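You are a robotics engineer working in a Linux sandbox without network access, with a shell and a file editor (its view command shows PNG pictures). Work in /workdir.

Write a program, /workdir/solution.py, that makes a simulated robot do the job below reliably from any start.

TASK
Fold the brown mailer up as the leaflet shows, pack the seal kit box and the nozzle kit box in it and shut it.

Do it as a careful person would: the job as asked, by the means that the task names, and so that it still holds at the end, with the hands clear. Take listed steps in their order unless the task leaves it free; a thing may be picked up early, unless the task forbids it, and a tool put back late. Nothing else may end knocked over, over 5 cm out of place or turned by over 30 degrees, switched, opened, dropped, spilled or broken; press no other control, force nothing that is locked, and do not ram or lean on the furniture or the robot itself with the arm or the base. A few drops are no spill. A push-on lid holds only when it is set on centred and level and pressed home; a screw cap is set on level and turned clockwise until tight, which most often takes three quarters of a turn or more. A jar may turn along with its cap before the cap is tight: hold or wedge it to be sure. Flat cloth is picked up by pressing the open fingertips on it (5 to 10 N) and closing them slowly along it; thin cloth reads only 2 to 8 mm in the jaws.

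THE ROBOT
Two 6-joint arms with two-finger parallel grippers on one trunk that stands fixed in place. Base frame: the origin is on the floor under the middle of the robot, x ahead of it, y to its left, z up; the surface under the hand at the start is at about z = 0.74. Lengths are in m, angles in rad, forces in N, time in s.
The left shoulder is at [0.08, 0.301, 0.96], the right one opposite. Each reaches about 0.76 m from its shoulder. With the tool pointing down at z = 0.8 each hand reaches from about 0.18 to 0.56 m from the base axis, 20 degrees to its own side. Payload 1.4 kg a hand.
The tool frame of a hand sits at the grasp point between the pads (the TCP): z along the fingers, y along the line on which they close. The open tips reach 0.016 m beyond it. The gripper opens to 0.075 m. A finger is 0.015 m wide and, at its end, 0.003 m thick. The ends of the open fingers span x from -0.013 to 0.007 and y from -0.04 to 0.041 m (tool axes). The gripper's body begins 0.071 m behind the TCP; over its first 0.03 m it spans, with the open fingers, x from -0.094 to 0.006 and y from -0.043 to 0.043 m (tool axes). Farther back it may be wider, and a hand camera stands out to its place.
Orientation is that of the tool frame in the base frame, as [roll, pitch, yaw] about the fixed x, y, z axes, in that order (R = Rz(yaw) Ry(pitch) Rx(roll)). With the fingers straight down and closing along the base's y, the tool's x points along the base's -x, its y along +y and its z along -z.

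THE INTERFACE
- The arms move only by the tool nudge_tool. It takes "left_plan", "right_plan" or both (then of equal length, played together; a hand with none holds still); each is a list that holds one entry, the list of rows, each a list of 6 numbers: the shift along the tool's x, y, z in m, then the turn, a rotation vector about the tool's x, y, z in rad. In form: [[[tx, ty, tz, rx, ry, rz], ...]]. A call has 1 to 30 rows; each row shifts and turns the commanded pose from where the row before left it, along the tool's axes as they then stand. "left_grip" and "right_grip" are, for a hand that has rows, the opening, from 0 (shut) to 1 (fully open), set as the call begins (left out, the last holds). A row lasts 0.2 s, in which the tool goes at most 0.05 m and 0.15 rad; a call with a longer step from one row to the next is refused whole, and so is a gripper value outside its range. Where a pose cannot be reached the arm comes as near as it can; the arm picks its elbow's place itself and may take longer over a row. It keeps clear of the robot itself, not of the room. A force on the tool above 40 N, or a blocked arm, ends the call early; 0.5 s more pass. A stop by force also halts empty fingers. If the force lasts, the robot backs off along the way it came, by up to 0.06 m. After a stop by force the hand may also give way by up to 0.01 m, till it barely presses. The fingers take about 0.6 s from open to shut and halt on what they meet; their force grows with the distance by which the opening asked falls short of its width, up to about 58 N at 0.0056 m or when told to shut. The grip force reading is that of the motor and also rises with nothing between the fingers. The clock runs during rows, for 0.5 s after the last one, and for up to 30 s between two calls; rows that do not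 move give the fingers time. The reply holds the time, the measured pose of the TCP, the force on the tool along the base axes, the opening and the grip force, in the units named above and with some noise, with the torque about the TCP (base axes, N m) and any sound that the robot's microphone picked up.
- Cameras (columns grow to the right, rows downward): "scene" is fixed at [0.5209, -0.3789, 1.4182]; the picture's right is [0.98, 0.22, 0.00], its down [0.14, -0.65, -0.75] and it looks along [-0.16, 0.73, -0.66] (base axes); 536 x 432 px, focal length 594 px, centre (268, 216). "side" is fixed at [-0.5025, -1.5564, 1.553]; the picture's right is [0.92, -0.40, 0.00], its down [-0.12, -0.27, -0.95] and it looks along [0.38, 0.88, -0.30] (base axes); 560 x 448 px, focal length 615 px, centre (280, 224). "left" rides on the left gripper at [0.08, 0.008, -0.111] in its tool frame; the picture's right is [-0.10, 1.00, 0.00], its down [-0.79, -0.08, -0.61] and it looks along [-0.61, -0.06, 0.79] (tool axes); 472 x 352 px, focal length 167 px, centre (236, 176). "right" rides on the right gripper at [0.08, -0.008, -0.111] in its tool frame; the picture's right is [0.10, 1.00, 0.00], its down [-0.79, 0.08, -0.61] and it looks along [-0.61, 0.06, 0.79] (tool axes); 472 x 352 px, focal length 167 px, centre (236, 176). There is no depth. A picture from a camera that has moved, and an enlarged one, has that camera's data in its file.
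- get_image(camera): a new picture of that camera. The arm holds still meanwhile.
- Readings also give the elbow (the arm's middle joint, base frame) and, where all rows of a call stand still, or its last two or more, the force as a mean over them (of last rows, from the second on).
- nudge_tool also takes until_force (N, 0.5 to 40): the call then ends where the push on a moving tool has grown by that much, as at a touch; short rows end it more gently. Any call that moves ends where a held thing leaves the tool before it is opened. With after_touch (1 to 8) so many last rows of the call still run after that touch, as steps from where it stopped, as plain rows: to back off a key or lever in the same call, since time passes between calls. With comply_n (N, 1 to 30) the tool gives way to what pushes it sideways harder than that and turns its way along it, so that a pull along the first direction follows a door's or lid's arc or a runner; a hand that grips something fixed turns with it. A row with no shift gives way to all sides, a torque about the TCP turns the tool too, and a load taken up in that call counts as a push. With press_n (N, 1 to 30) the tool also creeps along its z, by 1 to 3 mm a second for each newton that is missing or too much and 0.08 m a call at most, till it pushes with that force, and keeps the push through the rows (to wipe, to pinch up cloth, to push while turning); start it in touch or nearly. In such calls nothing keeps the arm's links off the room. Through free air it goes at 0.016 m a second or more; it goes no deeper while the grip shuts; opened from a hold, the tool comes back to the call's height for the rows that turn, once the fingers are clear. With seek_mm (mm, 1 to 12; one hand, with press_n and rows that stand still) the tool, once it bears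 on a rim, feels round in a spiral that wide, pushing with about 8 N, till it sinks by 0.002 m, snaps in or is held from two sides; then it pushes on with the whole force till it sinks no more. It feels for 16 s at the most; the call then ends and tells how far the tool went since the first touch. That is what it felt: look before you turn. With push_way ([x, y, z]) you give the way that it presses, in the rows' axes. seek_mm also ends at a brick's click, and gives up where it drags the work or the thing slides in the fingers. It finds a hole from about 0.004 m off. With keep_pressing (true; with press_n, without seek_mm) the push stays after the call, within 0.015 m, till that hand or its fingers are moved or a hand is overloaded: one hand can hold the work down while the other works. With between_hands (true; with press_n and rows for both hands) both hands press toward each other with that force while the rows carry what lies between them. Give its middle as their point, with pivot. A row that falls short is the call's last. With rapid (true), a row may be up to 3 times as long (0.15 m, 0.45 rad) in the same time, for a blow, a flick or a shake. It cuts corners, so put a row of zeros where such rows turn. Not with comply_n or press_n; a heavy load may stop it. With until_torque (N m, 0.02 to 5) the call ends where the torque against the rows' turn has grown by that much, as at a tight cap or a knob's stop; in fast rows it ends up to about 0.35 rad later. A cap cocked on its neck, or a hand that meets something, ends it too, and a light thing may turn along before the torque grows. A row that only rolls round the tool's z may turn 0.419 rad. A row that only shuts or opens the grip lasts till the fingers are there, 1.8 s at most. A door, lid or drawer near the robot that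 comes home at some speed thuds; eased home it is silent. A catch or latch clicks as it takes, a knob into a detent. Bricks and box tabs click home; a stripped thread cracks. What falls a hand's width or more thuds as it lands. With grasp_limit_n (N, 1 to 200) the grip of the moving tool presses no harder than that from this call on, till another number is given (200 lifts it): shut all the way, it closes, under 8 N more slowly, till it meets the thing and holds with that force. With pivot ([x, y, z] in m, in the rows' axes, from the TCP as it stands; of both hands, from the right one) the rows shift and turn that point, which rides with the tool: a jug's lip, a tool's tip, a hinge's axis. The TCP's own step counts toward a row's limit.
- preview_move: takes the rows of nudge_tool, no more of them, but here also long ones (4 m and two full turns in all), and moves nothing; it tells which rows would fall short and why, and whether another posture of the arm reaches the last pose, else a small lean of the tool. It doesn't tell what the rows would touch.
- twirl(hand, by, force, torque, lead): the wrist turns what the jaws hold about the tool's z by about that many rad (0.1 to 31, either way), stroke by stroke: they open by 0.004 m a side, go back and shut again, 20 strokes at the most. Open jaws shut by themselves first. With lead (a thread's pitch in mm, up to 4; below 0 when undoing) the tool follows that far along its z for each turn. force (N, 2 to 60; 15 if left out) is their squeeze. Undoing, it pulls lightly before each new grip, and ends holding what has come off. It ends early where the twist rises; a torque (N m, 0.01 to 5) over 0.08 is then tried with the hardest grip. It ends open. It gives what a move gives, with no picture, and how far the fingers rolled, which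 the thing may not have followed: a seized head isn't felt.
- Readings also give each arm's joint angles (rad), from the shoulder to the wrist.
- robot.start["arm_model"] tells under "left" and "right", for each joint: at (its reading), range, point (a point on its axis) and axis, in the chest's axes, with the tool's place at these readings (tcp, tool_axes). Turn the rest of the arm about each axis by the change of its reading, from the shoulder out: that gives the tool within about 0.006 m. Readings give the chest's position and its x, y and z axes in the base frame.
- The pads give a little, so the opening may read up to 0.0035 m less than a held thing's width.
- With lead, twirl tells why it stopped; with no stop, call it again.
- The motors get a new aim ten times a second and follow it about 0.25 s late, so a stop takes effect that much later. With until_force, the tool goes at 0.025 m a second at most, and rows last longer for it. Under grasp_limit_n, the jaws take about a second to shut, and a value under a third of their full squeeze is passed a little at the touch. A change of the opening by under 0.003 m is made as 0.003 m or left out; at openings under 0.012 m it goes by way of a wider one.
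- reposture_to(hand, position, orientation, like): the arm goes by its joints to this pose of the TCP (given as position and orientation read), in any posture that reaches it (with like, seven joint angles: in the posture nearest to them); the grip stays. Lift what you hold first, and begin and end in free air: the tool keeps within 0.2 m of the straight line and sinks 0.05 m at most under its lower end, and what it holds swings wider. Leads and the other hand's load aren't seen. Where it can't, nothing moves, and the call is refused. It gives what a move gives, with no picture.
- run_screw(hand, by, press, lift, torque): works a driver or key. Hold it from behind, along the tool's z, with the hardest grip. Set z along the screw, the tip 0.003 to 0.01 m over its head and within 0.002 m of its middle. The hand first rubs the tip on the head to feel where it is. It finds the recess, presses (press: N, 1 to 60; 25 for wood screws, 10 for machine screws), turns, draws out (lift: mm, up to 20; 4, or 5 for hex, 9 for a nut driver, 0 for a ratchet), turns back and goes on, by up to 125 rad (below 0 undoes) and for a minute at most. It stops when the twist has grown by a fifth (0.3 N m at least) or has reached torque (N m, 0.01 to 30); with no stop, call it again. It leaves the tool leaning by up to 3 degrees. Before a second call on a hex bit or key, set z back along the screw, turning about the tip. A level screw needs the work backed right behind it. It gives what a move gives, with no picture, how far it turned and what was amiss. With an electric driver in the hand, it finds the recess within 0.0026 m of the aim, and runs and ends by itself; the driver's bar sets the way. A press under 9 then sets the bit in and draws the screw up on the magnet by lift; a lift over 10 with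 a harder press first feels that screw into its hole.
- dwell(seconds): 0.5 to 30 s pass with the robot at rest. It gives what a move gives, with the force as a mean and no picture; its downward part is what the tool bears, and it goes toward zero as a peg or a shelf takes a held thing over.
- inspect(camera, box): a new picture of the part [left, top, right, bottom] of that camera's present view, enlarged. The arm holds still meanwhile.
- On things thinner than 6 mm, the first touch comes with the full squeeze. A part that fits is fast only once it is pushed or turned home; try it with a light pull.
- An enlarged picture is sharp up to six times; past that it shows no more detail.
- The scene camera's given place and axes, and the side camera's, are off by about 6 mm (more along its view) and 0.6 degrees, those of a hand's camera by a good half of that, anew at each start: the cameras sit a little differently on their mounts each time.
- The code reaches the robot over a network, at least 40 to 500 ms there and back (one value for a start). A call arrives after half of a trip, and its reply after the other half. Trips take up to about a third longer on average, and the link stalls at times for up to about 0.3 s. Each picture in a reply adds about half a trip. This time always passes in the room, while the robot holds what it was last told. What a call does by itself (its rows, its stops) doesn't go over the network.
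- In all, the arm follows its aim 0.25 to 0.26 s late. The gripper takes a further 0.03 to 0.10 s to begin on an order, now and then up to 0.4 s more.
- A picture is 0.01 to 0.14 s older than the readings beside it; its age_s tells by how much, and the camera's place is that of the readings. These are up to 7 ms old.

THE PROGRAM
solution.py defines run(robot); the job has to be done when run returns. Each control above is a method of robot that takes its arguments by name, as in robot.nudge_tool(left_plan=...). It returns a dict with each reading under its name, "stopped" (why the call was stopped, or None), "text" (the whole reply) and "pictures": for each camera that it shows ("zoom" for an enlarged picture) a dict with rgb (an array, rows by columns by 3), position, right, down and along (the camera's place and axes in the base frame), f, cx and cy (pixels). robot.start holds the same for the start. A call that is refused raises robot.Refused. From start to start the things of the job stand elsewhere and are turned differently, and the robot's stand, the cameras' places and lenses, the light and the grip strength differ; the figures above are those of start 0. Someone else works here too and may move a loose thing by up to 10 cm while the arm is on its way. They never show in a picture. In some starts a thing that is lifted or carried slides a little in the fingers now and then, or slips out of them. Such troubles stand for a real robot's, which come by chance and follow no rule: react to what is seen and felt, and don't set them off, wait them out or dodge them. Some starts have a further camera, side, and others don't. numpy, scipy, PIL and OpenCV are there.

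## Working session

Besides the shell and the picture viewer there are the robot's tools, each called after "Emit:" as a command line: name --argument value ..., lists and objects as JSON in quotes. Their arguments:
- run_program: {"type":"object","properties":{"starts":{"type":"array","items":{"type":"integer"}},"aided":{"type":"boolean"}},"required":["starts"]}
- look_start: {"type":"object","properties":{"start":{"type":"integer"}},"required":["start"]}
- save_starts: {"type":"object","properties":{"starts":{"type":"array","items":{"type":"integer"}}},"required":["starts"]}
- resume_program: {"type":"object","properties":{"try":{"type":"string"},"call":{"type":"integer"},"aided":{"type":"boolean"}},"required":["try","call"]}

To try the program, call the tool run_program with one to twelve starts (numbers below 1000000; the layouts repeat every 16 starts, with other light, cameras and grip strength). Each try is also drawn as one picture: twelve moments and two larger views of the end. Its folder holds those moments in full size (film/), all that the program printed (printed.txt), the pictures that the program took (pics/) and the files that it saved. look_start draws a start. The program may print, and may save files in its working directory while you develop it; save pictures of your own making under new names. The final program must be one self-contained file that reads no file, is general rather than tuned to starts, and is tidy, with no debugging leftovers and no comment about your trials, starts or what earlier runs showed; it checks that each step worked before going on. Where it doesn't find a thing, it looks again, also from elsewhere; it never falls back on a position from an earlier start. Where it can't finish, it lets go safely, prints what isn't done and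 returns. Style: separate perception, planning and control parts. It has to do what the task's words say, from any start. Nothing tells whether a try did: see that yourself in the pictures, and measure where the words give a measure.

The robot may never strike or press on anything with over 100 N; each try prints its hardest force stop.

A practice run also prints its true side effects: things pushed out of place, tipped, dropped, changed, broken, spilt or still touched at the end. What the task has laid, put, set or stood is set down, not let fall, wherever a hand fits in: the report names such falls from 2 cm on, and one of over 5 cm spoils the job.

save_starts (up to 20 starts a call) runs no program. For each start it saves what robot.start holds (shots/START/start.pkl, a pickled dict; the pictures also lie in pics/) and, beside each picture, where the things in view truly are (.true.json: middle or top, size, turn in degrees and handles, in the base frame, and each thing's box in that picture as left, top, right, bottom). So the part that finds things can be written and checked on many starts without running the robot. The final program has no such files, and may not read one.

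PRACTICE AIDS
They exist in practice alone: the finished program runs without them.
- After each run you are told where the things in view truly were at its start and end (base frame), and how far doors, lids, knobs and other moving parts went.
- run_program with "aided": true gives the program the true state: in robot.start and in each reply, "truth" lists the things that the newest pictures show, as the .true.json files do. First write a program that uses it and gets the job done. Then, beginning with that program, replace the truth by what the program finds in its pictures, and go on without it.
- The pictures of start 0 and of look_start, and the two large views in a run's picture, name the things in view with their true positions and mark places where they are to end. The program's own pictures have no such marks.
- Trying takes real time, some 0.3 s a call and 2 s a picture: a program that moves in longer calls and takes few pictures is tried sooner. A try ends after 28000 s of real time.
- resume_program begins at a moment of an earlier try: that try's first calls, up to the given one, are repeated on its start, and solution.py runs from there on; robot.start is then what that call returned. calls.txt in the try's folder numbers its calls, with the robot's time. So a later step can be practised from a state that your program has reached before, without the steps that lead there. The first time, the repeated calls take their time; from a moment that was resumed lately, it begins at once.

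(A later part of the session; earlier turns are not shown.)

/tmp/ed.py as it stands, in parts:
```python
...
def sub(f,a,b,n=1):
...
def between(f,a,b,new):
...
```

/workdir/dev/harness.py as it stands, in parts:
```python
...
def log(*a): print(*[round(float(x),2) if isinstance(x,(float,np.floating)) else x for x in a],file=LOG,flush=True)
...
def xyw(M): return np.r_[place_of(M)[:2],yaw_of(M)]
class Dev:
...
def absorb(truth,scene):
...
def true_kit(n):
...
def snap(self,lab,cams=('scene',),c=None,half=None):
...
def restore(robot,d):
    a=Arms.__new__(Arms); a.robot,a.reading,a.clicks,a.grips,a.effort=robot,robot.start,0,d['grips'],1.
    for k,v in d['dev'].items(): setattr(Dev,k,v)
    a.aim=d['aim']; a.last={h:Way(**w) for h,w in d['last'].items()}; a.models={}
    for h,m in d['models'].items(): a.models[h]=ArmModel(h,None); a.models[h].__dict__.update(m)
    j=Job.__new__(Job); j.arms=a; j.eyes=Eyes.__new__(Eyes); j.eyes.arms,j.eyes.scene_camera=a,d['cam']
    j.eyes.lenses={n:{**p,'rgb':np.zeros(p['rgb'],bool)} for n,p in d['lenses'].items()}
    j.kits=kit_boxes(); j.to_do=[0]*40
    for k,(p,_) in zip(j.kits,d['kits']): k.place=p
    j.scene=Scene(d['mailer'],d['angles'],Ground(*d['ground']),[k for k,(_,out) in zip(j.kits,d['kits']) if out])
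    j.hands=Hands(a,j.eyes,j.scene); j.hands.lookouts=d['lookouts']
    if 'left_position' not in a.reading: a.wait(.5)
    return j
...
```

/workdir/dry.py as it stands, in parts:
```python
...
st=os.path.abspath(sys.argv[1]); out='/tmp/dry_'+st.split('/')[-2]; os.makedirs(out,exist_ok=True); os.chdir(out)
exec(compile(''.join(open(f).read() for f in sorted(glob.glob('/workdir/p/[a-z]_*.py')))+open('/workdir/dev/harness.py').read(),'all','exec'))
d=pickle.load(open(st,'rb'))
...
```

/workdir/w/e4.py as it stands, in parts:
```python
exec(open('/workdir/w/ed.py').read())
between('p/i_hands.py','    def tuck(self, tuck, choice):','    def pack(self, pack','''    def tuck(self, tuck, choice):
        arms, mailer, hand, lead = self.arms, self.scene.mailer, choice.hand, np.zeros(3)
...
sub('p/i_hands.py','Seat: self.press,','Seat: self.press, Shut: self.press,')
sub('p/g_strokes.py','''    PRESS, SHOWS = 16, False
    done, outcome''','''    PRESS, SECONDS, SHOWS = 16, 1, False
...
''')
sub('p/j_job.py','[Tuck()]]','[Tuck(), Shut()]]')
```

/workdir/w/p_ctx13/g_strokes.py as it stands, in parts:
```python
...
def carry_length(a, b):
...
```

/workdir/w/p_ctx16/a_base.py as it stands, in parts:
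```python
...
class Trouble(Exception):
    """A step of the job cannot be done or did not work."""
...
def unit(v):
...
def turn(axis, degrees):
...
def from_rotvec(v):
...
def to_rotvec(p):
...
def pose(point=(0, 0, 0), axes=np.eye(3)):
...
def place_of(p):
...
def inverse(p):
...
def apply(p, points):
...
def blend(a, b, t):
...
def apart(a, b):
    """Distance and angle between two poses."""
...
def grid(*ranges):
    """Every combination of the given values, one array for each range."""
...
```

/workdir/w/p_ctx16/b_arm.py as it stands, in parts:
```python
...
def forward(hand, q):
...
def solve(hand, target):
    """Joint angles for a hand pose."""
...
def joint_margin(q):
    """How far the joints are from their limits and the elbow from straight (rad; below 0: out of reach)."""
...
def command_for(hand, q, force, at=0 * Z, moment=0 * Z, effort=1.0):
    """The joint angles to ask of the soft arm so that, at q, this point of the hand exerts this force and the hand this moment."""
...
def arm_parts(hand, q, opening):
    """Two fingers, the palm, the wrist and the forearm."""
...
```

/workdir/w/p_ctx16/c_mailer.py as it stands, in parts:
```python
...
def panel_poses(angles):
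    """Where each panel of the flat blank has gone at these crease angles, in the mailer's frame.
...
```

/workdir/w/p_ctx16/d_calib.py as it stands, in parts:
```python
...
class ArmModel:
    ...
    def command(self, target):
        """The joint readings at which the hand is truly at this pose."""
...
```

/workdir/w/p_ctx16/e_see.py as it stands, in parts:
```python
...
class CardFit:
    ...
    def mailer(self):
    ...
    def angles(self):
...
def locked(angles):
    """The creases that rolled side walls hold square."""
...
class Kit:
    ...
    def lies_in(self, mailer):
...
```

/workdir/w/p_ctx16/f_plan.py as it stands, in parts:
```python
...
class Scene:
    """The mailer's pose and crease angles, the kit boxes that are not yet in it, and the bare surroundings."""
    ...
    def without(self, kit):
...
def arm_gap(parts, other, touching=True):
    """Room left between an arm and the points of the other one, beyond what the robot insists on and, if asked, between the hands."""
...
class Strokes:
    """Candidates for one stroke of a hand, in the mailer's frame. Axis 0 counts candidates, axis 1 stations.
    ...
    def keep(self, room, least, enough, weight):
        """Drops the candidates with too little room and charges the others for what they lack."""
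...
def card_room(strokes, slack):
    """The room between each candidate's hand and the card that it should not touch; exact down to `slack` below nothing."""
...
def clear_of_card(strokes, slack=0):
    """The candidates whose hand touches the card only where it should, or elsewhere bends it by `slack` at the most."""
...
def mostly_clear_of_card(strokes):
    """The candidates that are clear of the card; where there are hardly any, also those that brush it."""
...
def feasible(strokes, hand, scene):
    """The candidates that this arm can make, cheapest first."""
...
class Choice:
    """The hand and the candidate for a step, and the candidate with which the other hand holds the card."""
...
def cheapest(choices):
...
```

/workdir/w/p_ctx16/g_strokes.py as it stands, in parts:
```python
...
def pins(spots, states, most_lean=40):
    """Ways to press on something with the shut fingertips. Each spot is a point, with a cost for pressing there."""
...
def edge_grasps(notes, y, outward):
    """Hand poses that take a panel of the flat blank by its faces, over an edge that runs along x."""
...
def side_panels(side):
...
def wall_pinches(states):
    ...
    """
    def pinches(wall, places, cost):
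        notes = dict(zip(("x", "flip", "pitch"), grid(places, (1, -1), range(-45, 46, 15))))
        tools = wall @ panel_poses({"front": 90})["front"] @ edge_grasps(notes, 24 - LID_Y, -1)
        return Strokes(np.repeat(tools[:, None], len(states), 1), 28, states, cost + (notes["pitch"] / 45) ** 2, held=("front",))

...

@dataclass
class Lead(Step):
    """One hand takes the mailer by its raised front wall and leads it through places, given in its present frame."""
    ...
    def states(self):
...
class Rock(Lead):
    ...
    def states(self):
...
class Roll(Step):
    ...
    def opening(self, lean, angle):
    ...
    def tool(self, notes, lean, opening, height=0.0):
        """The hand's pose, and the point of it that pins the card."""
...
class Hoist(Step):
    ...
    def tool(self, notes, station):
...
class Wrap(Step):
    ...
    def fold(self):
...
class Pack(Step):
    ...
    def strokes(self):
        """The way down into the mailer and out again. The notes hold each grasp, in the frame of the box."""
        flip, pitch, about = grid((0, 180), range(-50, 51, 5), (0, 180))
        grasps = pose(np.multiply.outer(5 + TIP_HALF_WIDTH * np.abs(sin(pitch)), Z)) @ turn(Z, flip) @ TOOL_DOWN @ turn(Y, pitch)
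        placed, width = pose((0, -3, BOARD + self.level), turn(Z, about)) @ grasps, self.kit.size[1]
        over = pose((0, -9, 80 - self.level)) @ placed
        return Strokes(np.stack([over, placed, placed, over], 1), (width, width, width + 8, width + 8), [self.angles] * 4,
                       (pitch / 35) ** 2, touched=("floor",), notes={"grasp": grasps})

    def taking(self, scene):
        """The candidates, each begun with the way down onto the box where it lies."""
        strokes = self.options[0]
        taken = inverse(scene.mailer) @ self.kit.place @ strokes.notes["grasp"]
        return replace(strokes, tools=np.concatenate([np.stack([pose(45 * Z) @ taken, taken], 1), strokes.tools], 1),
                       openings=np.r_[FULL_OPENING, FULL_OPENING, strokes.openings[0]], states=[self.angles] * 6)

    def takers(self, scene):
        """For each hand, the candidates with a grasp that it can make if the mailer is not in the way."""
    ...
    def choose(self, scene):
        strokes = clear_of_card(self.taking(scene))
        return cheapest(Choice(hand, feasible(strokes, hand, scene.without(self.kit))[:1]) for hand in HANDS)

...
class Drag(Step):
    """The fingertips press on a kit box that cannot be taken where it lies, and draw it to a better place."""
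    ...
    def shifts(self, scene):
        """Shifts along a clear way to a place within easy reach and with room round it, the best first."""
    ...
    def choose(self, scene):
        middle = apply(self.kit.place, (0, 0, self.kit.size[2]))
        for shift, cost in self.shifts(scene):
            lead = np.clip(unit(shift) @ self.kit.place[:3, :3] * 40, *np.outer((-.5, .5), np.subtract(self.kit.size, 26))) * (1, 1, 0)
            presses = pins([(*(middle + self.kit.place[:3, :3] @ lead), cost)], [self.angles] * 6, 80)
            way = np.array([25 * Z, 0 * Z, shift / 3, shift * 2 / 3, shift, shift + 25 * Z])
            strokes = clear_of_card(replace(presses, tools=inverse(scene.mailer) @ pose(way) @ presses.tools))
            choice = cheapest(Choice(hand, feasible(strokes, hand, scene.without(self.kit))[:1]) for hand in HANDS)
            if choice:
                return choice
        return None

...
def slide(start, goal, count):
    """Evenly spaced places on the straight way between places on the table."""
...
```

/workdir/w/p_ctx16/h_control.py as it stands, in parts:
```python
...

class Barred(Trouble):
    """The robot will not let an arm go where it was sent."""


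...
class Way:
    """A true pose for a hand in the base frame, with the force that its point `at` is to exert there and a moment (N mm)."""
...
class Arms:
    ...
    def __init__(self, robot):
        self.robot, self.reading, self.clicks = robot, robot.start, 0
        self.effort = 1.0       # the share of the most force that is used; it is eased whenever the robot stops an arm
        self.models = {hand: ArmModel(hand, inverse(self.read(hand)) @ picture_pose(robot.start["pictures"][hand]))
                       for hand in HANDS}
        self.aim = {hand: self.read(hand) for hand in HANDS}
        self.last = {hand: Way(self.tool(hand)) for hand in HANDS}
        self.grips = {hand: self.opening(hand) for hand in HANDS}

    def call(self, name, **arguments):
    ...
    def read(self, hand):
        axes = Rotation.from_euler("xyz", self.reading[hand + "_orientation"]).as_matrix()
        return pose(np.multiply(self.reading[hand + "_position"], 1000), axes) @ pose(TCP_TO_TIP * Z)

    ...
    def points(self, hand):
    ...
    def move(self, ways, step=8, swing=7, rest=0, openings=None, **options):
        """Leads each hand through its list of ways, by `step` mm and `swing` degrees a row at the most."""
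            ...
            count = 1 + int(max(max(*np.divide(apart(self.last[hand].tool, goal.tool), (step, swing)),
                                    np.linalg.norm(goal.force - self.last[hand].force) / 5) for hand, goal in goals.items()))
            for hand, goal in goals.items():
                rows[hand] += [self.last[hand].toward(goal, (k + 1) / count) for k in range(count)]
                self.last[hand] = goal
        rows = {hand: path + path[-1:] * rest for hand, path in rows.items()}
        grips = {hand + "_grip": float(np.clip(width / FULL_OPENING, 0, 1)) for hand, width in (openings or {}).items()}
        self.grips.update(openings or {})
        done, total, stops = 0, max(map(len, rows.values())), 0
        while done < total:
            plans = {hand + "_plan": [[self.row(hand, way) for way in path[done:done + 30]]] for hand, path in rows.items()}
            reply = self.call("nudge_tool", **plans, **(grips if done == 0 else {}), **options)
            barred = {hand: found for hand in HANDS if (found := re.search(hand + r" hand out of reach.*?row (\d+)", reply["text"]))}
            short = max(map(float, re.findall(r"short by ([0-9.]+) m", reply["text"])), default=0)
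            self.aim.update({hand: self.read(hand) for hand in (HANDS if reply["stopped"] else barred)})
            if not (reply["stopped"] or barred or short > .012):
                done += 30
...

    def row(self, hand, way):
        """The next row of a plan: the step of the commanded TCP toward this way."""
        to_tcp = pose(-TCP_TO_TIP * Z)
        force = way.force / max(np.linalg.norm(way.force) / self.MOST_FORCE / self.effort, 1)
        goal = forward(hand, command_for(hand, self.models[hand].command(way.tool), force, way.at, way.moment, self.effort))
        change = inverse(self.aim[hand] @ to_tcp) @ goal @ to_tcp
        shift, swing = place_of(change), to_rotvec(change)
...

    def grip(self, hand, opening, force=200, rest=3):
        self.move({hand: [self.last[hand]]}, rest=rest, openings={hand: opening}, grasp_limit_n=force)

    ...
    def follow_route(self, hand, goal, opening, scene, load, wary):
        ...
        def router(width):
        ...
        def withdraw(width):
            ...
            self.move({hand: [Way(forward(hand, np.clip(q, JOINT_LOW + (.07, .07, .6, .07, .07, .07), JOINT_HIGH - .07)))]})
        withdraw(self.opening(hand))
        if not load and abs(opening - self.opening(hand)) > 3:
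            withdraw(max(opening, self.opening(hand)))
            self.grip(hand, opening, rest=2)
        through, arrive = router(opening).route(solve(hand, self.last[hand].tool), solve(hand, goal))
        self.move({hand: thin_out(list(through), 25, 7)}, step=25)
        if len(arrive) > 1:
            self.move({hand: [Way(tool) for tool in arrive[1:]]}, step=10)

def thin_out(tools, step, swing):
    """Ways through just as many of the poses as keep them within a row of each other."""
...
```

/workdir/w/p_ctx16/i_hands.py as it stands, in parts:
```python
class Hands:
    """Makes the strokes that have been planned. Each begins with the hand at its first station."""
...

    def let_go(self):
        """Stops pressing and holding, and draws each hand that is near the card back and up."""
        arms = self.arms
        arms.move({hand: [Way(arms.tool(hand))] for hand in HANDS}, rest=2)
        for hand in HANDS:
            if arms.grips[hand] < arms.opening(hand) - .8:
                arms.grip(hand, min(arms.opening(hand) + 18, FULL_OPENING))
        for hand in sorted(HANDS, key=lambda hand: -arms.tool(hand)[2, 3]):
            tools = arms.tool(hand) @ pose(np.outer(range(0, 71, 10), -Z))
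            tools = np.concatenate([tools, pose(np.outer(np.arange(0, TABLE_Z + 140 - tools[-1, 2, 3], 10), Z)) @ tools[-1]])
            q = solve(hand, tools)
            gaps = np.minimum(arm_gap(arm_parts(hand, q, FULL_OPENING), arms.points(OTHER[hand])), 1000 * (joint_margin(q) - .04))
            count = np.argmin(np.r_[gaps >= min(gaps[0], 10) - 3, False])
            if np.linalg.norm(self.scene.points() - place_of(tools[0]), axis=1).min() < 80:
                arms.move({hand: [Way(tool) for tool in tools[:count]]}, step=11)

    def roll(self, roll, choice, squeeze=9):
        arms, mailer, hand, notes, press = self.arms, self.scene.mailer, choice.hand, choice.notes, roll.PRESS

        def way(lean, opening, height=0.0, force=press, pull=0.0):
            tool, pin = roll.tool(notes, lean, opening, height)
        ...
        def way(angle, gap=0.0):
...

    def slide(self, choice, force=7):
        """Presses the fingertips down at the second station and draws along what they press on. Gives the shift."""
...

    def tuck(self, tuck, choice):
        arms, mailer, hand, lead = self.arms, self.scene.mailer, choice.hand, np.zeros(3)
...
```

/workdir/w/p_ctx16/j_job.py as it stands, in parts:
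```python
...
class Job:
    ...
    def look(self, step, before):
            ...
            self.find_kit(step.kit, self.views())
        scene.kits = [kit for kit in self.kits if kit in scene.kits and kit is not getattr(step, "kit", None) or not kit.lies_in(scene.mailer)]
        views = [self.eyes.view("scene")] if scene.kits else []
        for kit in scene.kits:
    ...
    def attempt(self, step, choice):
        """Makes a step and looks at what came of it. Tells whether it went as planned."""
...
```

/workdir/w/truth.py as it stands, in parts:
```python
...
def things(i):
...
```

```bash
cd /workdir; cat > w/e1.py <<'EOF'
exec(open('/workdir/w/ed.py').read())
f='p/h_control.py'
sub(f,'''        self.aim = {hand: self.read(hand) for hand in HANDS}
''','''        self.aim, self.rests = {hand: self.read(hand) for hand in HANDS}, dict.fromkeys(HANDS, 1)
''')
between(f,'''        done, total, stops = 0,''','''    def row(self''','''        self.play(rows, grips, options)

    def play(self, rows, grips, options):
        """Sends the rows, and follows what the robot makes of them. A push may fall short of its force, but no move of its pose."""
        done, total, slips = 0, max(map(len, rows.values())), 0
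        while done < total:
            aims = {hand: list(itertools.accumulate(path[done:done + 30], partial(self.next_aim, hand), initial=self.aim[hand]))
                    for hand, path in rows.items()}
            plans = {hand + "_plan": [[row_between(a, b) for a, b in zip(path, path[1:])]] for hand, path in aims.items()}
            reply = self.call("nudge_tool", **plans, **grips, **options)
            barred = re.findall(r"(left|right) hand out of reach.*?row (\\d+).*?short by ([\\d.]+) m and ([\\d.]+) rad", reply["text"])
            count, grips = min([30, total - done] + [int(row) for _, row, _, _ in barred]), {}
            self.aim.update({hand: path[count] for hand, path in aims.items()})
            if reply["stopped"]:
                self.aim, self.rests = {hand: self.read(hand) for hand in HANDS}, dict.fromkeys(HANDS, 0)
                slipped = "left the tool" in reply["stopped"] and re.search(r"row (\\d+)", reply["stopped"])
                if not slipped or slips == 3:
                    self.give_up(Trouble(f"a move ended early: {reply['stopped']}"))
                done, total, slips = done + int(slipped[1]) - 1, total + 2, slips + 1
                rows = {hand: (rows.get(hand, []) + [self.last[hand]] * total)[:total] for hand in HANDS}
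                continue
            done += count
            for hand, _, metres, rad in barred:
                self.aim[hand], self.rests[hand] = short_of(*aims[hand][count - 1:count + 1], 1000 * float(metres), np.degrees(float(rad))), 1
                if rows[hand][done - 1].force.any():
                    self.ease()
                elif float(metres) > .008 or float(rad) > .08:
                    self.give_up(Barred("an arm could not follow its way"))

    def ease(self):
        self.effort = max(.86 * self.effort, .6)

    def give_up(self, trouble):
        self.ease()
        self.last = {hand: Way(self.tool(hand)) for hand in HANDS}
        raise trouble

    def settle(self, hand):
        """In free air a hand rests about where it is told to. That puts right the note of its aim, which every stop upsets."""
        self.rests[hand] = 1 if carry_length(self.aim[hand], self.read(hand)) > 9 else self.rests[hand] + 1
        if self.rests[hand] == 1 and carry_length(self.aim[hand], self.read(hand)) > 5: log('   settled', hand, *apart(self.aim[hand], self.read(hand)))  #D
        self.aim[hand] = blend(self.aim[hand], self.read(hand), max(1 / self.rests[hand], .12))

''')
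between(f,'''    def row(self''','''    def grip(self''','''    def next_aim(self, hand, aim, way):
        """The pose to be commanded after this one, a row's step toward a way."""
        force = way.force / max(np.linalg.norm(way.force) / self.MOST_FORCE / self.effort, 1)
        goal = forward(hand, command_for(hand, self.models[hand].command(way.tool), force, way.at, way.moment, self.effort))
        shift, swing = np.reshape(row_between(aim, goal), (2, 3))
        shift, swing = shift * 49 / max(np.linalg.norm(shift), .049), swing * .149 / max(np.linalg.norm(swing), .149)
        return aim @ TO_TCP @ pose(shift, from_rotvec(swing)) @ inverse(TO_TCP)

''')
sub(f,'''class Barred(''','''TO_TCP = pose(-TCP_TO_TIP * Z)


def row_between(a, b):
    """The step from one pose of a hand to another, in the robot's terms."""
    change = inverse(a @ TO_TCP) @ b @ TO_TCP
    return [*(place_of(change) / 1000).tolist(), *to_rotvec(change).tolist()]


def short_of(a, b, distance, angle):
    """The pose on the way from a to b that is short of b by so much."""
    shift, swing = np.minimum(np.divide((distance, angle), np.maximum(apart(a, b), 1e-3)), 1)
    return pose(place_of(blend(b, a, shift)), blend(b, a, swing))


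class Barred(''')
sub(f,'''axes) @ pose(TCP_TO_TIP * Z)''','''axes) @ inverse(TO_TCP)''')
sub(f,'''        withdraw(self.opening(hand))
''','''        withdraw(self.opening(hand))
        self.settle(hand)
''')
sub(f,'''        self.move({hand: thin_out(list(through), 25, 7)}, step=25)
''','''        self.move({hand: thin_out(list(through), 25, 7)}, step=25)
        self.settle(hand)
''')
f='p/i_hands.py'
between(f,'''    def let_go(self):''','''    def roll(self''','''    def let_go(self):
        """Stops pressing and holding, and draws each hand that is near the card back and up."""
        arms = self.arms
        for hand in HANDS:
            with suppress(Trouble):
                arms.move({hand: [Way(arms.tool(hand))]}, rest=3)
            if arms.grips[hand] < arms.opening(hand) - .8:
                with suppress(Trouble):
                    arms.grip(hand, min(arms.opening(hand) + 18, FULL_OPENING))
        for hand in sorted(HANDS, key=lambda hand: -arms.tool(hand)[2, 3]):
            tools = arms.tool(hand) @ pose(np.outer(range(0, 71, 10), -Z))
            tools = np.concatenate([tools, pose(np.outer(np.arange(0, TABLE_Z + 140 - tools[-1, 2, 3], 10), Z)) @ tools[-1]])
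            q = solve(hand, tools)
            gaps = np.minimum(arm_gap(arm_parts(hand, q, FULL_OPENING), arms.points(OTHER[hand])), 1000 * (joint_margin(q) - .04))
            count = np.argmin(np.r_[gaps >= min(gaps[0], 10) - 3, False])
            if np.linalg.norm(self.scene.points() - place_of(tools[0]), axis=1).min() < 80:
                with suppress(Trouble):
                    arms.move({hand: [Way(tool) for tool in tools[:count]]}, step=11)

''')
f='p/j_job.py'
sub(f,'''        scene.kits = [kit for kit in self.kits if kit in scene.kits and kit is not getattr(step, "kit", None) or not kit.lies_in(scene.mailer)]
''','''        if isinstance(step, Pack) and step.kit.lies_in(scene.mailer):
            scene.kits.remove(step.kit)
''')
f='p/g_strokes.py'
between(f,'''    def pinches(wall, places, cost):''','''@dataclass
class Lead''','''    def pinches(wall, places, cost, held):
        notes = dict(zip(("x", "flip", "pitch"), grid(places, (1, -1), range(-45, 46, 15))))
        tools = wall @ panel_poses({"front": 90})["front"] @ edge_grasps(notes, 24 - LID_Y, -1)
        return mostly_clear_of_card(Strokes(np.repeat(tools[:, None], len(states), 1), 28, states, cost + (notes["pitch"] / 45) ** 2, held=held))

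    strokes = pinches(PANELS["front"].fold(-2.5), (-58, -45, -28, 28, 45, 58), 0, ("front",))
    for side in (side for side in SIDES if side + " outer" in locked(states[0])):
        strokes += pinches(turn(Z, 90 * SIDES[side]) @ pose((HALF_DEPTH - 84.5) * Y), SIDES[side] * vec(-25, -10, 5), 1.5, side_panels(side))
        strokes.held += side_panels(side)
    return strokes


''')
sub(f,'''        over = pose((0, -9, 80 - self.level)) @ placed
        return Strokes(np.stack([over, placed, placed, over], 1), (width, width, width + 8, width + 8), [self.angles] * 4,
                       (pitch / 35) ** 2, touched=("floor",), notes={"grasp": grasps})
''','''        over = pose((0, -np.clip(9 + 1.5 * self.angles["lid"], 9, 18), 80 - self.level)) @ placed
        yielded = {**self.angles, "lid": min(self.angles["lid"], 2)}        # the hand may bend the lid back a little
        return Strokes(np.stack([over, placed, placed, over], 1), (width, width, width + 8, width + 8), [self.angles, yielded, yielded, self.angles],
                       (pitch / 35) ** 2, touched=("floor",), notes={"grasp": grasps})
''')
sub(f,'''states=[self.angles] * 6)

    def takers''','''states=[self.angles] * 2 + strokes.states)

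    def takers''')
sub(f,'''        strokes = clear_of_card(self.taking(scene))
''','''        strokes = self.taking(scene)
        strokes = strokes.keep(card_room(replace(strokes, states=strokes.states[:2]), 0), 4, 12, 3)
''')
sub('dev/harness.py',"a.aim=d['aim'];","a.aim=d['aim']; a.rests=dict.fromkeys(HANDS,0);")
EOF
python3 w/e1.py; grep -n "\.row(\|def row\|\.aim" p/*.py dev/harness.py dry.py | cut -c1-150; cat dry.py
```

```text
p/h_control.py:8:def row_between(a, b):
p/h_control.py:46:        self.aim, self.rests = {hand: self.read(hand) for hand in HANDS}, dict.fromkeys(HANDS, 1)
p/h_control.py:73:        self.last[hand] = Way(self.models[hand].tool(solve(hand, self.aim[hand])))
p/h_control.py:79:        return arm_points(*(arm_parts(hand, solve(hand, tool), self.opening(hand)) for tool in (self.tool(hand), self.aim[hand])))
p/h_control.py:103:            aims = {hand: list(itertools.accumulate(path[done:done + 30], partial(self.next_aim, hand), initial=self.aim[hand]))
p/h_control.py:109:            self.aim.update({hand: path[count] for hand, path in aims.items()})
p/h_control.py:111:                self.aim, self.rests = {hand: self.read(hand) for hand in HANDS}, dict.fromkeys(HANDS, 0)
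p/h_control.py:120:                self.aim[hand], self.rests[hand] = short_of(*aims[hand][count - 1:count + 1], 1000 * float(metres), np.degrees(floa
p/h_control.py:136:        self.rests[hand] = 1 if carry_length(self.aim[hand], self.read(hand)) > 9 else self.rests[hand] + 1
p/h_control.py:137:        if self.rests[hand] == 1 and carry_length(self.aim[hand], self.read(hand)) > 5: log('   settled', hand, *apart(self.aim[han
p/h_control.py:138:        self.aim[hand] = blend(self.aim[hand], self.read(hand), max(1 / self.rests[hand], .12))
dev/harness.py:87:    pickle.dump(dict(dev={k:getattr(Dev,k) for k in('n','things','cams','T','passed','angles','aided','looks')},aim=a.aim,last={h:w.
dev/harness.py:95:    a.aim=d['aim']; a.rests=dict.fromkeys(HANDS,0); a.last={h:Way(**w) for h,w in d['last'].items()}; a.models={}
#!/usr/bin/env python3
"""dry.py STATE [stop]: kinematic dry run of the whole job from a saved state; the card does what is planned"""
import sys,pickle,os,glob
st=os.path.abspath(sys.argv[1]); out='/tmp/dry_'+st.split('/')[-2]; os.makedirs(out,exist_ok=True); os.chdir(out)
exec(compile(''.join(open(f).read() for f in sorted(glob.glob('/workdir/p/[a-z]_*.py')))+open('/workdir/dev/harness.py').read(),'all','exec'))
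d=pickle.load(open(st,'rb'))
class Fake:
    class Refused(Exception): pass
    def __init__(s):
        s.c={h:d['aim'][h]@pose(-16*Z) for h in HANDS}; s.w={h:w/1000 for h,w in d['w'].items()}; s.start=s.rep()
    def rep(s):
        r={'stopped':None,'text':'time'}
        for h in HANDS: r.update({h+'_position':place_of(s.c[h])/1000,h+'_orientation':Rotation.from_matrix(s.c[h][:3,:3]).as_euler('xyz'),h+'_gripper_width':s.w[h]})
        return r
    def nudge_tool(s,**k):
        for h in HANDS:
            if h+'_grip' in k:
                s.w[h]=k[h+'_grip']*.075
                if k[h+'_grip']==0: s.w[h]=.045 if k.get('grasp_limit_n')==20 else .002 if k.get('grasp_limit_n')==40 or 'back wall' in Dev.step else 0
                if k.get("grasp_limit_n")==9 and s.w[h]>.04: s.w[h]=.06
            for row in k.get(h+'_plan',[[]])[0]: s.c[h]=s.c[h]@pose(np.array(row[:3])*1000,from_rotvec(row[3:]))
        return s.rep()
    def __getattr__(s,n): return lambda **k: s.rep()
give=lambda *a:np.zeros(6)
def pinch(self,hand,what,force=40): self.arms.grip(hand,3)
Hands.pinch=pinch
Job.check=lambda *a:None
Job.find_mailer=lambda self,*a:self.hands.park_both()
Job.spot=lambda *a:True
kit_gone=lambda *a:False
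Eyes.view=lambda *a:None
Dev.dry=True
j=restore(Fake(),d); Dev.stop=int(sys.argv[2]) if len(sys.argv)>2 else 99
try: whole(j)
except Stop: pass
except Trouble as e: log('ABORT',e)
except Exception: log('ABORT',traceback.format_exc()[-1200:])
log('calls',Dev.n,'took',time.time()-Dev.t0)
print(''.join(l for l in open('log.txt') if 'saved' not in l))
```

```bash
cd /workdir; cat > w/e2.py <<'EOF'
exec(open('/workdir/w/ed.py').read())
f='p/g_strokes.py'
between(f,'''        middle = apply(self.kit.place, (0, 0, self.kit.size[2]))''','''            choice = cheapest(Choice(hand, feasible(strokes, hand, scene.without(self.kit))[:1]) for hand in HANDS)
            if choice:''','''        spots = [(*apply(self.kit.place, (x, 0, self.kit.size[2])), abs(x) / 10) for x in (0, -12, 12)]    # pressed near an edge, it would tip
        presses = pins(spots, [self.angles] * 6, 80)
        for shift, cost in self.shifts(scene):
            way = np.array([25 * Z, 0 * Z, shift / 3, shift * 2 / 3, shift, shift + 25 * Z])
            strokes = clear_of_card(replace(presses, tools=inverse(scene.mailer) @ pose(way) @ presses.tools, cost=presses.cost + cost))
''')
f='p/i_hands.py'
between(f,'''    def slide(self, choice''','''    def tuck(self''','''    def slide(self, choice, offset=0 * Z, force=8):
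        """Presses the fingertips down at the second station and draws along what they press on. Gives the shift."""
        arms, hand, at, (_, *way, _) = self.arms, choice.hand, choice.notes["at"], pose(offset) @ self.scene.mailer @ choice.stroke.tools[0]
        arms.move({hand: [Way(pose(10 * Z) @ way[0], at=at), Way(way[0], at=at), Way(way[0], -force * Z, at)]}, step=5, rest=2)
        self.note('pressed')  #D
        for tool in way[1:]:
            arms.move({hand: [Way(tool, force * (.4 * unit(place_of(way[-1] - way[0])) - Z), at)]}, step=6)
            self.note('dragged')  #D
            if (tool - arms.tool(hand))[2, 3] > 15:
                break
        arms.move({hand: [Way(tool), Way(pose(25 * Z) @ tool)]})
        return pose(place_of(tool - way[0]))

    def drag(self, drag, choice):
        drag.kit.place = self.slide(choice, place_of(drag.kit.place) - choice.notes["kit"]) @ drag.kit.place

    def shove(self, _, choice):
        self.scene.mailer = self.slide(choice) @ self.scene.mailer

''')
f='p/g_strokes.py'
sub(f,'''        presses = pins(spots, [self.angles] * 6, 80)
''','''        presses = pins(spots, [self.angles] * 6, 80)
        presses.notes["kit"] = np.tile(place_of(self.kit.place), (len(presses), 1))
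''')
EOF
python3 w/e2.py; cat > dev/dr.py <<'EOF'
def note(self,lab):
    a=self.arms; Mi=inverse(self.scene.mailer); h=Dev.hand; c=apply(Mi,place_of(a.tool(h))+20*Z)
    snap(self,lab,('scene',),c,110); absorb(Dev.truth,Scene(self.scene.mailer,{},None)); t=Dev.things['seal kit box']
    log(f'   [{Dev.n}]',lab,'err',place_of(a.tool(h)-a.last[h].tool),'tip in box',apply(inverse(true_kit('seal kit box')),place_of(a.tool(h))),'box',xyw(true_kit('seal kit box')),t['centre'][2],t.get('tilt'),'F',np.array(a.reading[h+'_contact_force']))
Hands.note=note
def main(j):
    st=Drag(j.kits[0],angles=dict(j.scene.angles))
    for k in range(2):
        c=st.choose(j.scene)
        if not c: return log('none')
        Dev.hand=c.hand; log('lean',np.degrees(np.arccos(-c.stroke.tools[0,0,2,2])),solve(c.hand,j.scene.mailer@c.stroke.tools[0,1])); j.attempt(st,c)
EOF
./b.py dr
```

```text
(no output)
```

Emit:
run_program --starts '[49,54,61]' --aided true

```text
start 49: the program ran to its end; ended at 156 s after 72 calls; force stops 0; side effects: none; picture: runs/090_start49/film.png
truly, at the start (base frame, m): brown mailer middle [0.417, -0.062, 0.741], turned -164.0 degrees; seal kit box middle [0.714, 0.062, 0.75], turned -158.0 degrees; brown mailer inside top [0.419, -0.066, 0.743], turned -164.0 degrees; nozzle kit box middle [0.309, -0.303, 0.75], turned -53.0 degrees; brown mailer right lid wing middle [0.367, -0.248, 0.741], turned to 0.0 degrees (shut 90.0, open 0.0); brown mailer lid middle [0.463, -0.22, 0.741], turned to -0.0 degrees (shut 90.0, open 0.0); brown mailer tuck flap middle [0.485, -0.295, 0.741], turned to -0.0 degrees (shut 90.0, open 0.0); brown mailer right back ear middle [0.337, -0.171, 0.741], turned to 0.0 degrees (shut 90.0, open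 0.0); inlet valve middle [0.26, -0.377, 0.753], turned -110.0 degrees; inlet valve middle [0.302, -0.419, 0.753], turned -85.0 degrees; brown mailer back wall middle [0.441, -0.142, 0.741], turned to -0.0 degrees (shut 90.0, open 0.0); inlet valve middle [0.217, -0.334, 0.753], turned -135.0 degrees; port cap middle [0.176, -0.279, 0.751], turned -135.0 degrees; brown mailer right outer wall middle [0.302, -0.096, 0.741], turned to -0.0 degrees (shut 90.0, open 0.0); brown mailer left lid wing middle [0.559, -0.192, 0.741], turned to 0.0 degrees (shut 90.0, open 0.0); brown mailer right wall top middle [0.269, -0.106, 0.741], turned to -0.0 degrees (shut 90.0, open 0.0)
truly, at the end (base frame, m): brown mailer middle [0.417, -0.062, 0.741], turned -164.0 degrees; seal kit box middle [0.714, 0.062, 0.75], turned -158.0 degrees; brown mailer inside top [0.419, -0.066, 0.743], turned -164.0 degrees; nozzle kit box middle [0.309, -0.303, 0.75], turned -53.0 degrees; inlet valve middle [0.302, -0.419, 0.753], turned -85.0 degrees; inlet valve middle [0.26, -0.377, 0.753], turned -110.0 degrees; leaflet middle [0.375, -0.627, 0.873], turned -135.0 degrees; inlet valve middle [0.217, -0.334, 0.753], turned -135.0 degrees; outlet valve middle [0.097, -0.624, 0.753], turned -85.0 degrees; outlet valve middle [0.054, -0.582, 0.753], turned -110.0 degrees; port cap middle [0.176, -0.279, 0.751], turned -135.0 degrees; brown mailer front wall middle [0.394, 0.017, 0.741], turned to 0.0 degrees (shut 90.0, open 0.0); outlet valve middle [0.012, -0.54, 0.753], turned -135.0 degrees; brown mailer right front ear middle [0.291, -0.014, 0.741], turned to -0.0 degrees (shut 90.0, open 0.0); brown mailer left front ear middle [0.498, 0.046, 0.741], turned to -0.0 degrees (shut 90.0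, open 0.0); brown mailer right lid wing middle [0.367, -0.248, 0.741], turned to 0.0 degrees (shut 90.0, open 0.0)
truly, parts that move: brown mailer right lid wing turns from 90 (shut) to 0 (open) degrees: 0 at the start, 0 to 0 on the way, 0 at the end; brown mailer lid turns from 90 (shut) to 0 (open) degrees: -0 at the start, -0 to -0 on the way, -0 at the end; brown mailer tuck flap turns from 90 (shut) to 0 (open) degrees: -0 at the start, -0 to -0 on the way, -0 at the end; brown mailer right back ear turns from 90 (shut) to 0 (open) degrees: 0 at the start, 0 to 0 on the way, 0 at the end; brown mailer back wall turns from 90 (shut) to 0 (open) degrees: -0 at the start, -0 to -0 on the way, -0 at the end; brown mailer right outer wall turns from 90 (shut) to 0 (open) degrees: -0 at the start, -0 to -0 on the way, -0 at the end; brown mailer left lid wing turns from 90 (shut) to 0 (open) degrees: 0 at the start, 0 to 0 on the way, 0 at the end; brown mailer right wall top turns from 90 (shut) to 0 (open) degrees: -0 at the start, -0 to -0 on the way, -0 at the end

start 54: the program ran to its end; ended at 133 s after 66 calls; force stops 0; side effects: none; picture: runs/090_start54/film.png
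truly, at the start (base frame, m): brown mailer middle [0.46, -0.192, 0.741], turned -107.0 degrees; seal kit box middle [0.728, -0.09, 0.75], turned 170.0 degrees; brown mailer inside top [0.464, -0.193, 0.743], turned -107.0 degrees; nozzle kit box middle [0.366, -0.459, 0.75], turned 64.0 degrees; brown mailer left front ear middle [0.413, -0.066, 0.741], turned to -0.0 degrees (shut 90.0, open 0.0); brown mailer front wall middle [0.381, -0.168, 0.741], turned to 0.0 degrees (shut 90.0, open 0.0); port cap middle [0.212, -0.456, 0.751], turned -135.0 degrees; brown mailer right front ear middle [0.351, -0.272, 0.741], turned to -0.0 degrees (shut 90.0, open 0.0); inlet valve middle [0.253, -0.511, 0.753], turned -135.0 degrees; brown mailer right inner wall middle [0.406, -0.373, 0.741], turned to -0.0 degrees (shut 90.0, open 0.0); brown mailer left outer wall middle [0.495, -0.077, 0.741], turned to -0.0 degrees (shut 90.0, open 0.0); brown mailer right wall top middle [0.416, -0.34, 0.741], turned to -0.0 degrees (shut 90.0, open 0.0); port cap middle [0.168, -0.5, 0.751], turned -135.0 degrees; brown mailer left wall top middle [0.505, -0.044, 0.741], turned to -0.0 degrees (shut 90.0, open 0.0); brown mailer right outer wall middle [0.426, -0.307, 0.741], turned to -0.0 degrees (shut 90.0, open 0.0); brown mailer left inner wall middle [0.514, -0.011, 0.741], turned to -0.0 degrees (shut 90.0, open 0.0)
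truly, at the end (base frame, m): brown mailer middle [0.46, -0.192, 0.741], turned -107.0 degrees; seal kit box middle [0.728, -0.09, 0.75], turned 170.0 degrees; brown mailer inside top [0.464, -0.193, 0.743], turned -107.0 degrees; nozzle kit box middle [0.366, -0.459, 0.75], turned 64.0 degrees; inlet valve middle [0.338, -0.596, 0.753], turned -85.0 degrees; inlet valve middle [0.295, -0.554, 0.753], turned -110.0 degrees; brown mailer right inner wall middle [0.406, -0.373, 0.741], turned to -0.0 degrees (shut 90.0, open 0.0); brown mailer left inner wall middle [0.514, -0.011, 0.741], turned to -0.0 degrees (shut 90.0, open 0.0); brown mailer left front ear middle [0.413, -0.066, 0.741], turned to -0.0 degrees (shut 90.0, open 0.0); brown mailer right wall top middle [0.416, -0.34, 0.741], turned to -0.0 degrees (shut 90.0, open 0.0); brown mailer left wall top middle [0.505, -0.044, 0.741], turned to -0.0 degrees (shut 90.0, open 0.0); inlet valve middle [0.253, -0.511, 0.753], turned -135.0 degrees; brown mailer right back ear middle [0.507, -0.319, 0.741], turned to 0.0 degrees (shut 90.0, open 0.0); leaflet middle [0.411, -0.804, 0.873], turned -135.0 degrees; brown mailer right outer wall middle [0.426, -0.307, 0.741], turned to -0.0 degrees (shut 90.0, open 0.0); brown mailer right lid wing middle [0.589, -0.335, 0.741], turned to 0.0 degrees (shut 90.0, open 0.0)
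truly, parts that move: brown mailer left front ear turns from 90 (shut) to 0 (open) degrees: -0 at the start, -0 to -0 on the way, -0 at the end; brown mailer front wall turns from 90 (shut) to 0 (open) degrees: 0 at the start, 0 to 0 on the way, 0 at the end; brown mailer right front ear turns from 90 (shut) to 0 (open) degrees: -0 at the start, -0 to -0 on the way, -0 at the end; brown mailer right inner wall turns from 90 (shut) to 0 (open) degrees: -0 at the start, -0 to -0 on the way, -0 at the end; brown mailer left outer wall turns from 90 (shut) to 0 (open) degrees: -0 at the start, -0 to -0 on the way, -0 at the end; brown mailer right wall top turns from 90 (shut) to 0 (open) degrees: -0 at the start, -0 to -0 on the way, -0 at the end; brown mailer left wall top turns from 90 (shut) to 0 (open) degrees: -0 at the start, -0 to -0 on the way, -0 at the end; brown mailer right outer wall turns from 90 (shut) to 0 (open) degrees: -0 at the start, -0 to -0 on the way, -0 at the end

start 61: the program ran to its end; ended at 145 s after 71 calls; force stops 0; side effects: none; picture: runs/090_start61/film.png
truly, at the start (base frame, m): brown mailer middle [0.456, -0.078, 0.741], turned -127.0 degrees; seal kit box middle [0.73, -0.025, 0.75], turned -105.0 degrees; brown mailer inside top [0.459, -0.08, 0.743], turned -127.0 degrees; nozzle kit box middle [0.389, -0.31, 0.75], turned 76.0 degrees; brown mailer front wall middle [0.39, -0.028, 0.741], turned to 0.0 degrees (shut 90.0, open 0.0); brown mailer left front ear middle [0.455, 0.057, 0.741], turned to -0.0 degrees (shut 90.0, open 0.0); brown mailer right inner wall middle [0.343, -0.229, 0.741], turned to -0.0 degrees (shut 90.0, open 0.0); brown mailer right wall top middle [0.364,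 -0.202, 0.741], turned to -0.0 degrees (shut 90.0, open 0.0); brown mailer right outer wall middle [0.384, -0.174, 0.741], turned to -0.0 degrees (shut 90.0, open 0.0); inlet valve middle [0.252, -0.37, 0.753], turned -135.0 degrees; port cap middle [0.211, -0.315, 0.751], turned -135.0 degrees; brown mailer right back ear middle [0.457, -0.213, 0.741], turned to 0.0 degrees (shut 90.0, open 0.0); inlet valve middle [0.295, -0.412, 0.753], turned -110.0 degrees; brown mailer right front ear middle [0.327, -0.115, 0.741], turned to -0.0 degrees (shut 90.0, open 0.0); inlet valve middle [0.337, -0.455, 0.753], turned -85.0 degrees; brown mailer left outer wall middle [0.528, 0.018, 0.741], turned to -0.0 degrees (shut 90.0, open 0.0)
truly, at the end (base frame, m): brown mailer middle [0.456, -0.078, 0.741], turned -127.0 degrees; seal kit box middle [0.73, -0.025, 0.75], turned -105.0 degrees; brown mailer inside top [0.459, -0.08, 0.743], turned -127.0 degrees; nozzle kit box middle [0.389, -0.31, 0.75], turned 76.0 degrees; inlet valve middle [0.337, -0.455, 0.753], turned -85.0 degrees; inlet valve middle [0.295, -0.412, 0.753], turned -110.0 degrees; inlet valve middle [0.252, -0.37, 0.753], turned -135.0 degrees; leaflet middle [0.411, -0.662, 0.873], turned -135.0 degrees; brown mailer left front ear middle [0.455, 0.057, 0.741], turned to -0.0 degrees (shut 90.0, open 0.0); port cap middle [0.211, -0.315, 0.751], turned -135.0 degrees; brown mailer left inner wall middle [0.569, 0.073, 0.741], turned to -0.0 degrees (shut 90.0, open 0.0); port cap middle [0.168, -0.359, 0.751], turned -135.0 degrees; brown mailer left wall top middle [0.549, 0.046, 0.741], turned to -0.0 degrees (shut 90.0, open 0.0); brown mailer right inner wall middle [0.343, -0.229, 0.741],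 turned to -0.0 degrees (shut 90.0, open 0.0); brown mailer left outer wall middle [0.528, 0.018, 0.741], turned to -0.0 degrees (shut 90.0, open 0.0); port cap middle [0.124, -0.402, 0.751], turned -135.0 degrees
truly, parts that move: brown mailer front wall turns from 90 (shut) to 0 (open) degrees: 0 at the start, 0 to 0 on the way, 0 at the end; brown mailer left front ear turns from 90 (shut) to 0 (open) degrees: -0 at the start, -0 to -0 on the way, -0 at the end; brown mailer right inner wall turns from 90 (shut) to 0 (open) degrees: -0 at the start, -0 to -0 on the way, -0 at the end; brown mailer right wall top turns from 90 (shut) to 0 (open) degrees: -0 at the start, -0 to -0 on the way, -0 at the end; brown mailer right outer wall turns from 90 (shut) to 0 (open) degrees: -0 at the start, -0 to -0 on the way, -0 at the end; brown mailer right back ear turns from 90 (shut) to 0 (open) degrees: 0 at the start, 0 to 0 on the way, 0 at the end; brown mailer right front ear turns from 90 (shut) to 0 (open) degrees: -0 at the start, -0 to -0 on the way, -0 at the end; brown mailer left outer wall turns from 90 (shut) to 0 (open) degrees: -0 at the start, -0 to -0 on the way, -0 at the end
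```

```bash
cd /workdir; for k in 49 54 61; do tail -n +9 runs/090_start$k/log.txt | grep -v "saved\|fit_kit" | cut -c1-200; done
```

```text
frame [6.8 7.7 1.4]
seal kit box error [0.9 2. ] 0.57
nozzle kit box error [-0.7 -0.4] -0.93
ABORT l, you have several options that
may determine an initial simplex:
  - use 'QJ'  to joggle the input and make it full dimensional
  - use 'QbB' to scale the points to the unit cube
  - use 'QR0' to randomly rotate the input for different maximum points
  - use 'Qs'  to search all points for the initial simplex
  - use 'En'  to specify a maximum roundoff error less than 1e-12.
  - trace execution with 'T3' to see the determinant for each point.

If the input is lower dimensional:
  - use 'QJ' to joggle the input and make it full dimensional
  - use 'Qbk:0Bk:0' to delete coordinate k from the input.  You should
    pick the coordinate with the least range.  The hull will have the
    correct topology.
  - determine the flat containing the points, rotate the points
    into a coordinate plane, and delete the other coordinates.
  - add one or more points to make the input full dimensional.


took 103.09
frame [ 4.4 -8.5 -1. ]
seal kit box error [0.3 1.2] -0.47
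nozzle kit box error [ 1.9 -0.3] 0.53
ABORT l, you have several options that
may determine an initial simplex:
  - use 'QJ'  to joggle the input and make it full dimensional
  - use 'QbB' to scale the points to the unit cube
  - use 'QR0' to randomly rotate the input for different maximum points
  - use 'Qs'  to search all points for the initial simplex
  - use 'En'  to specify a maximum roundoff error less than 1e-12.
  - trace execution with 'T3' to see the determinant for each point.

If the input is lower dimensional:
  - use 'QJ' to joggle the input and make it full dimensional
  - use 'Qbk:0Bk:0' to delete coordinate k from the input.  You should
    pick the coordinate with the least range.  The hull will have the
    correct topology.
  - determine the flat containing the points, rotate the points
    into a coordinate plane, and delete the other coordinates.
  - add one or more points to make the input full dimensional.


took 92.03
frame [-2.   5.3  0.6]
seal kit box error [1.1 0.3] 0.45
nozzle kit box error [1.5 0.9] -0.55
ABORT l, you have several options that
may determine an initial simplex:
  - use 'QJ'  to joggle the input and make it full dimensional
  - use 'QbB' to scale the points to the unit cube
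  - use 'QR0' to randomly rotate the input for different maximum points
  - use 'Qs'  to search all points for the initial simplex
  - use 'En'  to specify a maximum roundoff error less than 1e-12.
  - trace execution with 'T3' to see the determinant for each point.

If the input is lower dimensional:
  - use 'QJ' to joggle the input and make it full dimensional
  - use 'Qbk:0Bk:0' to delete coordinate k from the input.  You should
    pick the coordinate with the least range.  The hull will have the
    correct topology.
  - determine the flat containing the points, rotate the points
    into a coordinate plane, and delete the other coordinates.
  - add one or more points to make the input full dimensional.


took 97.98
```

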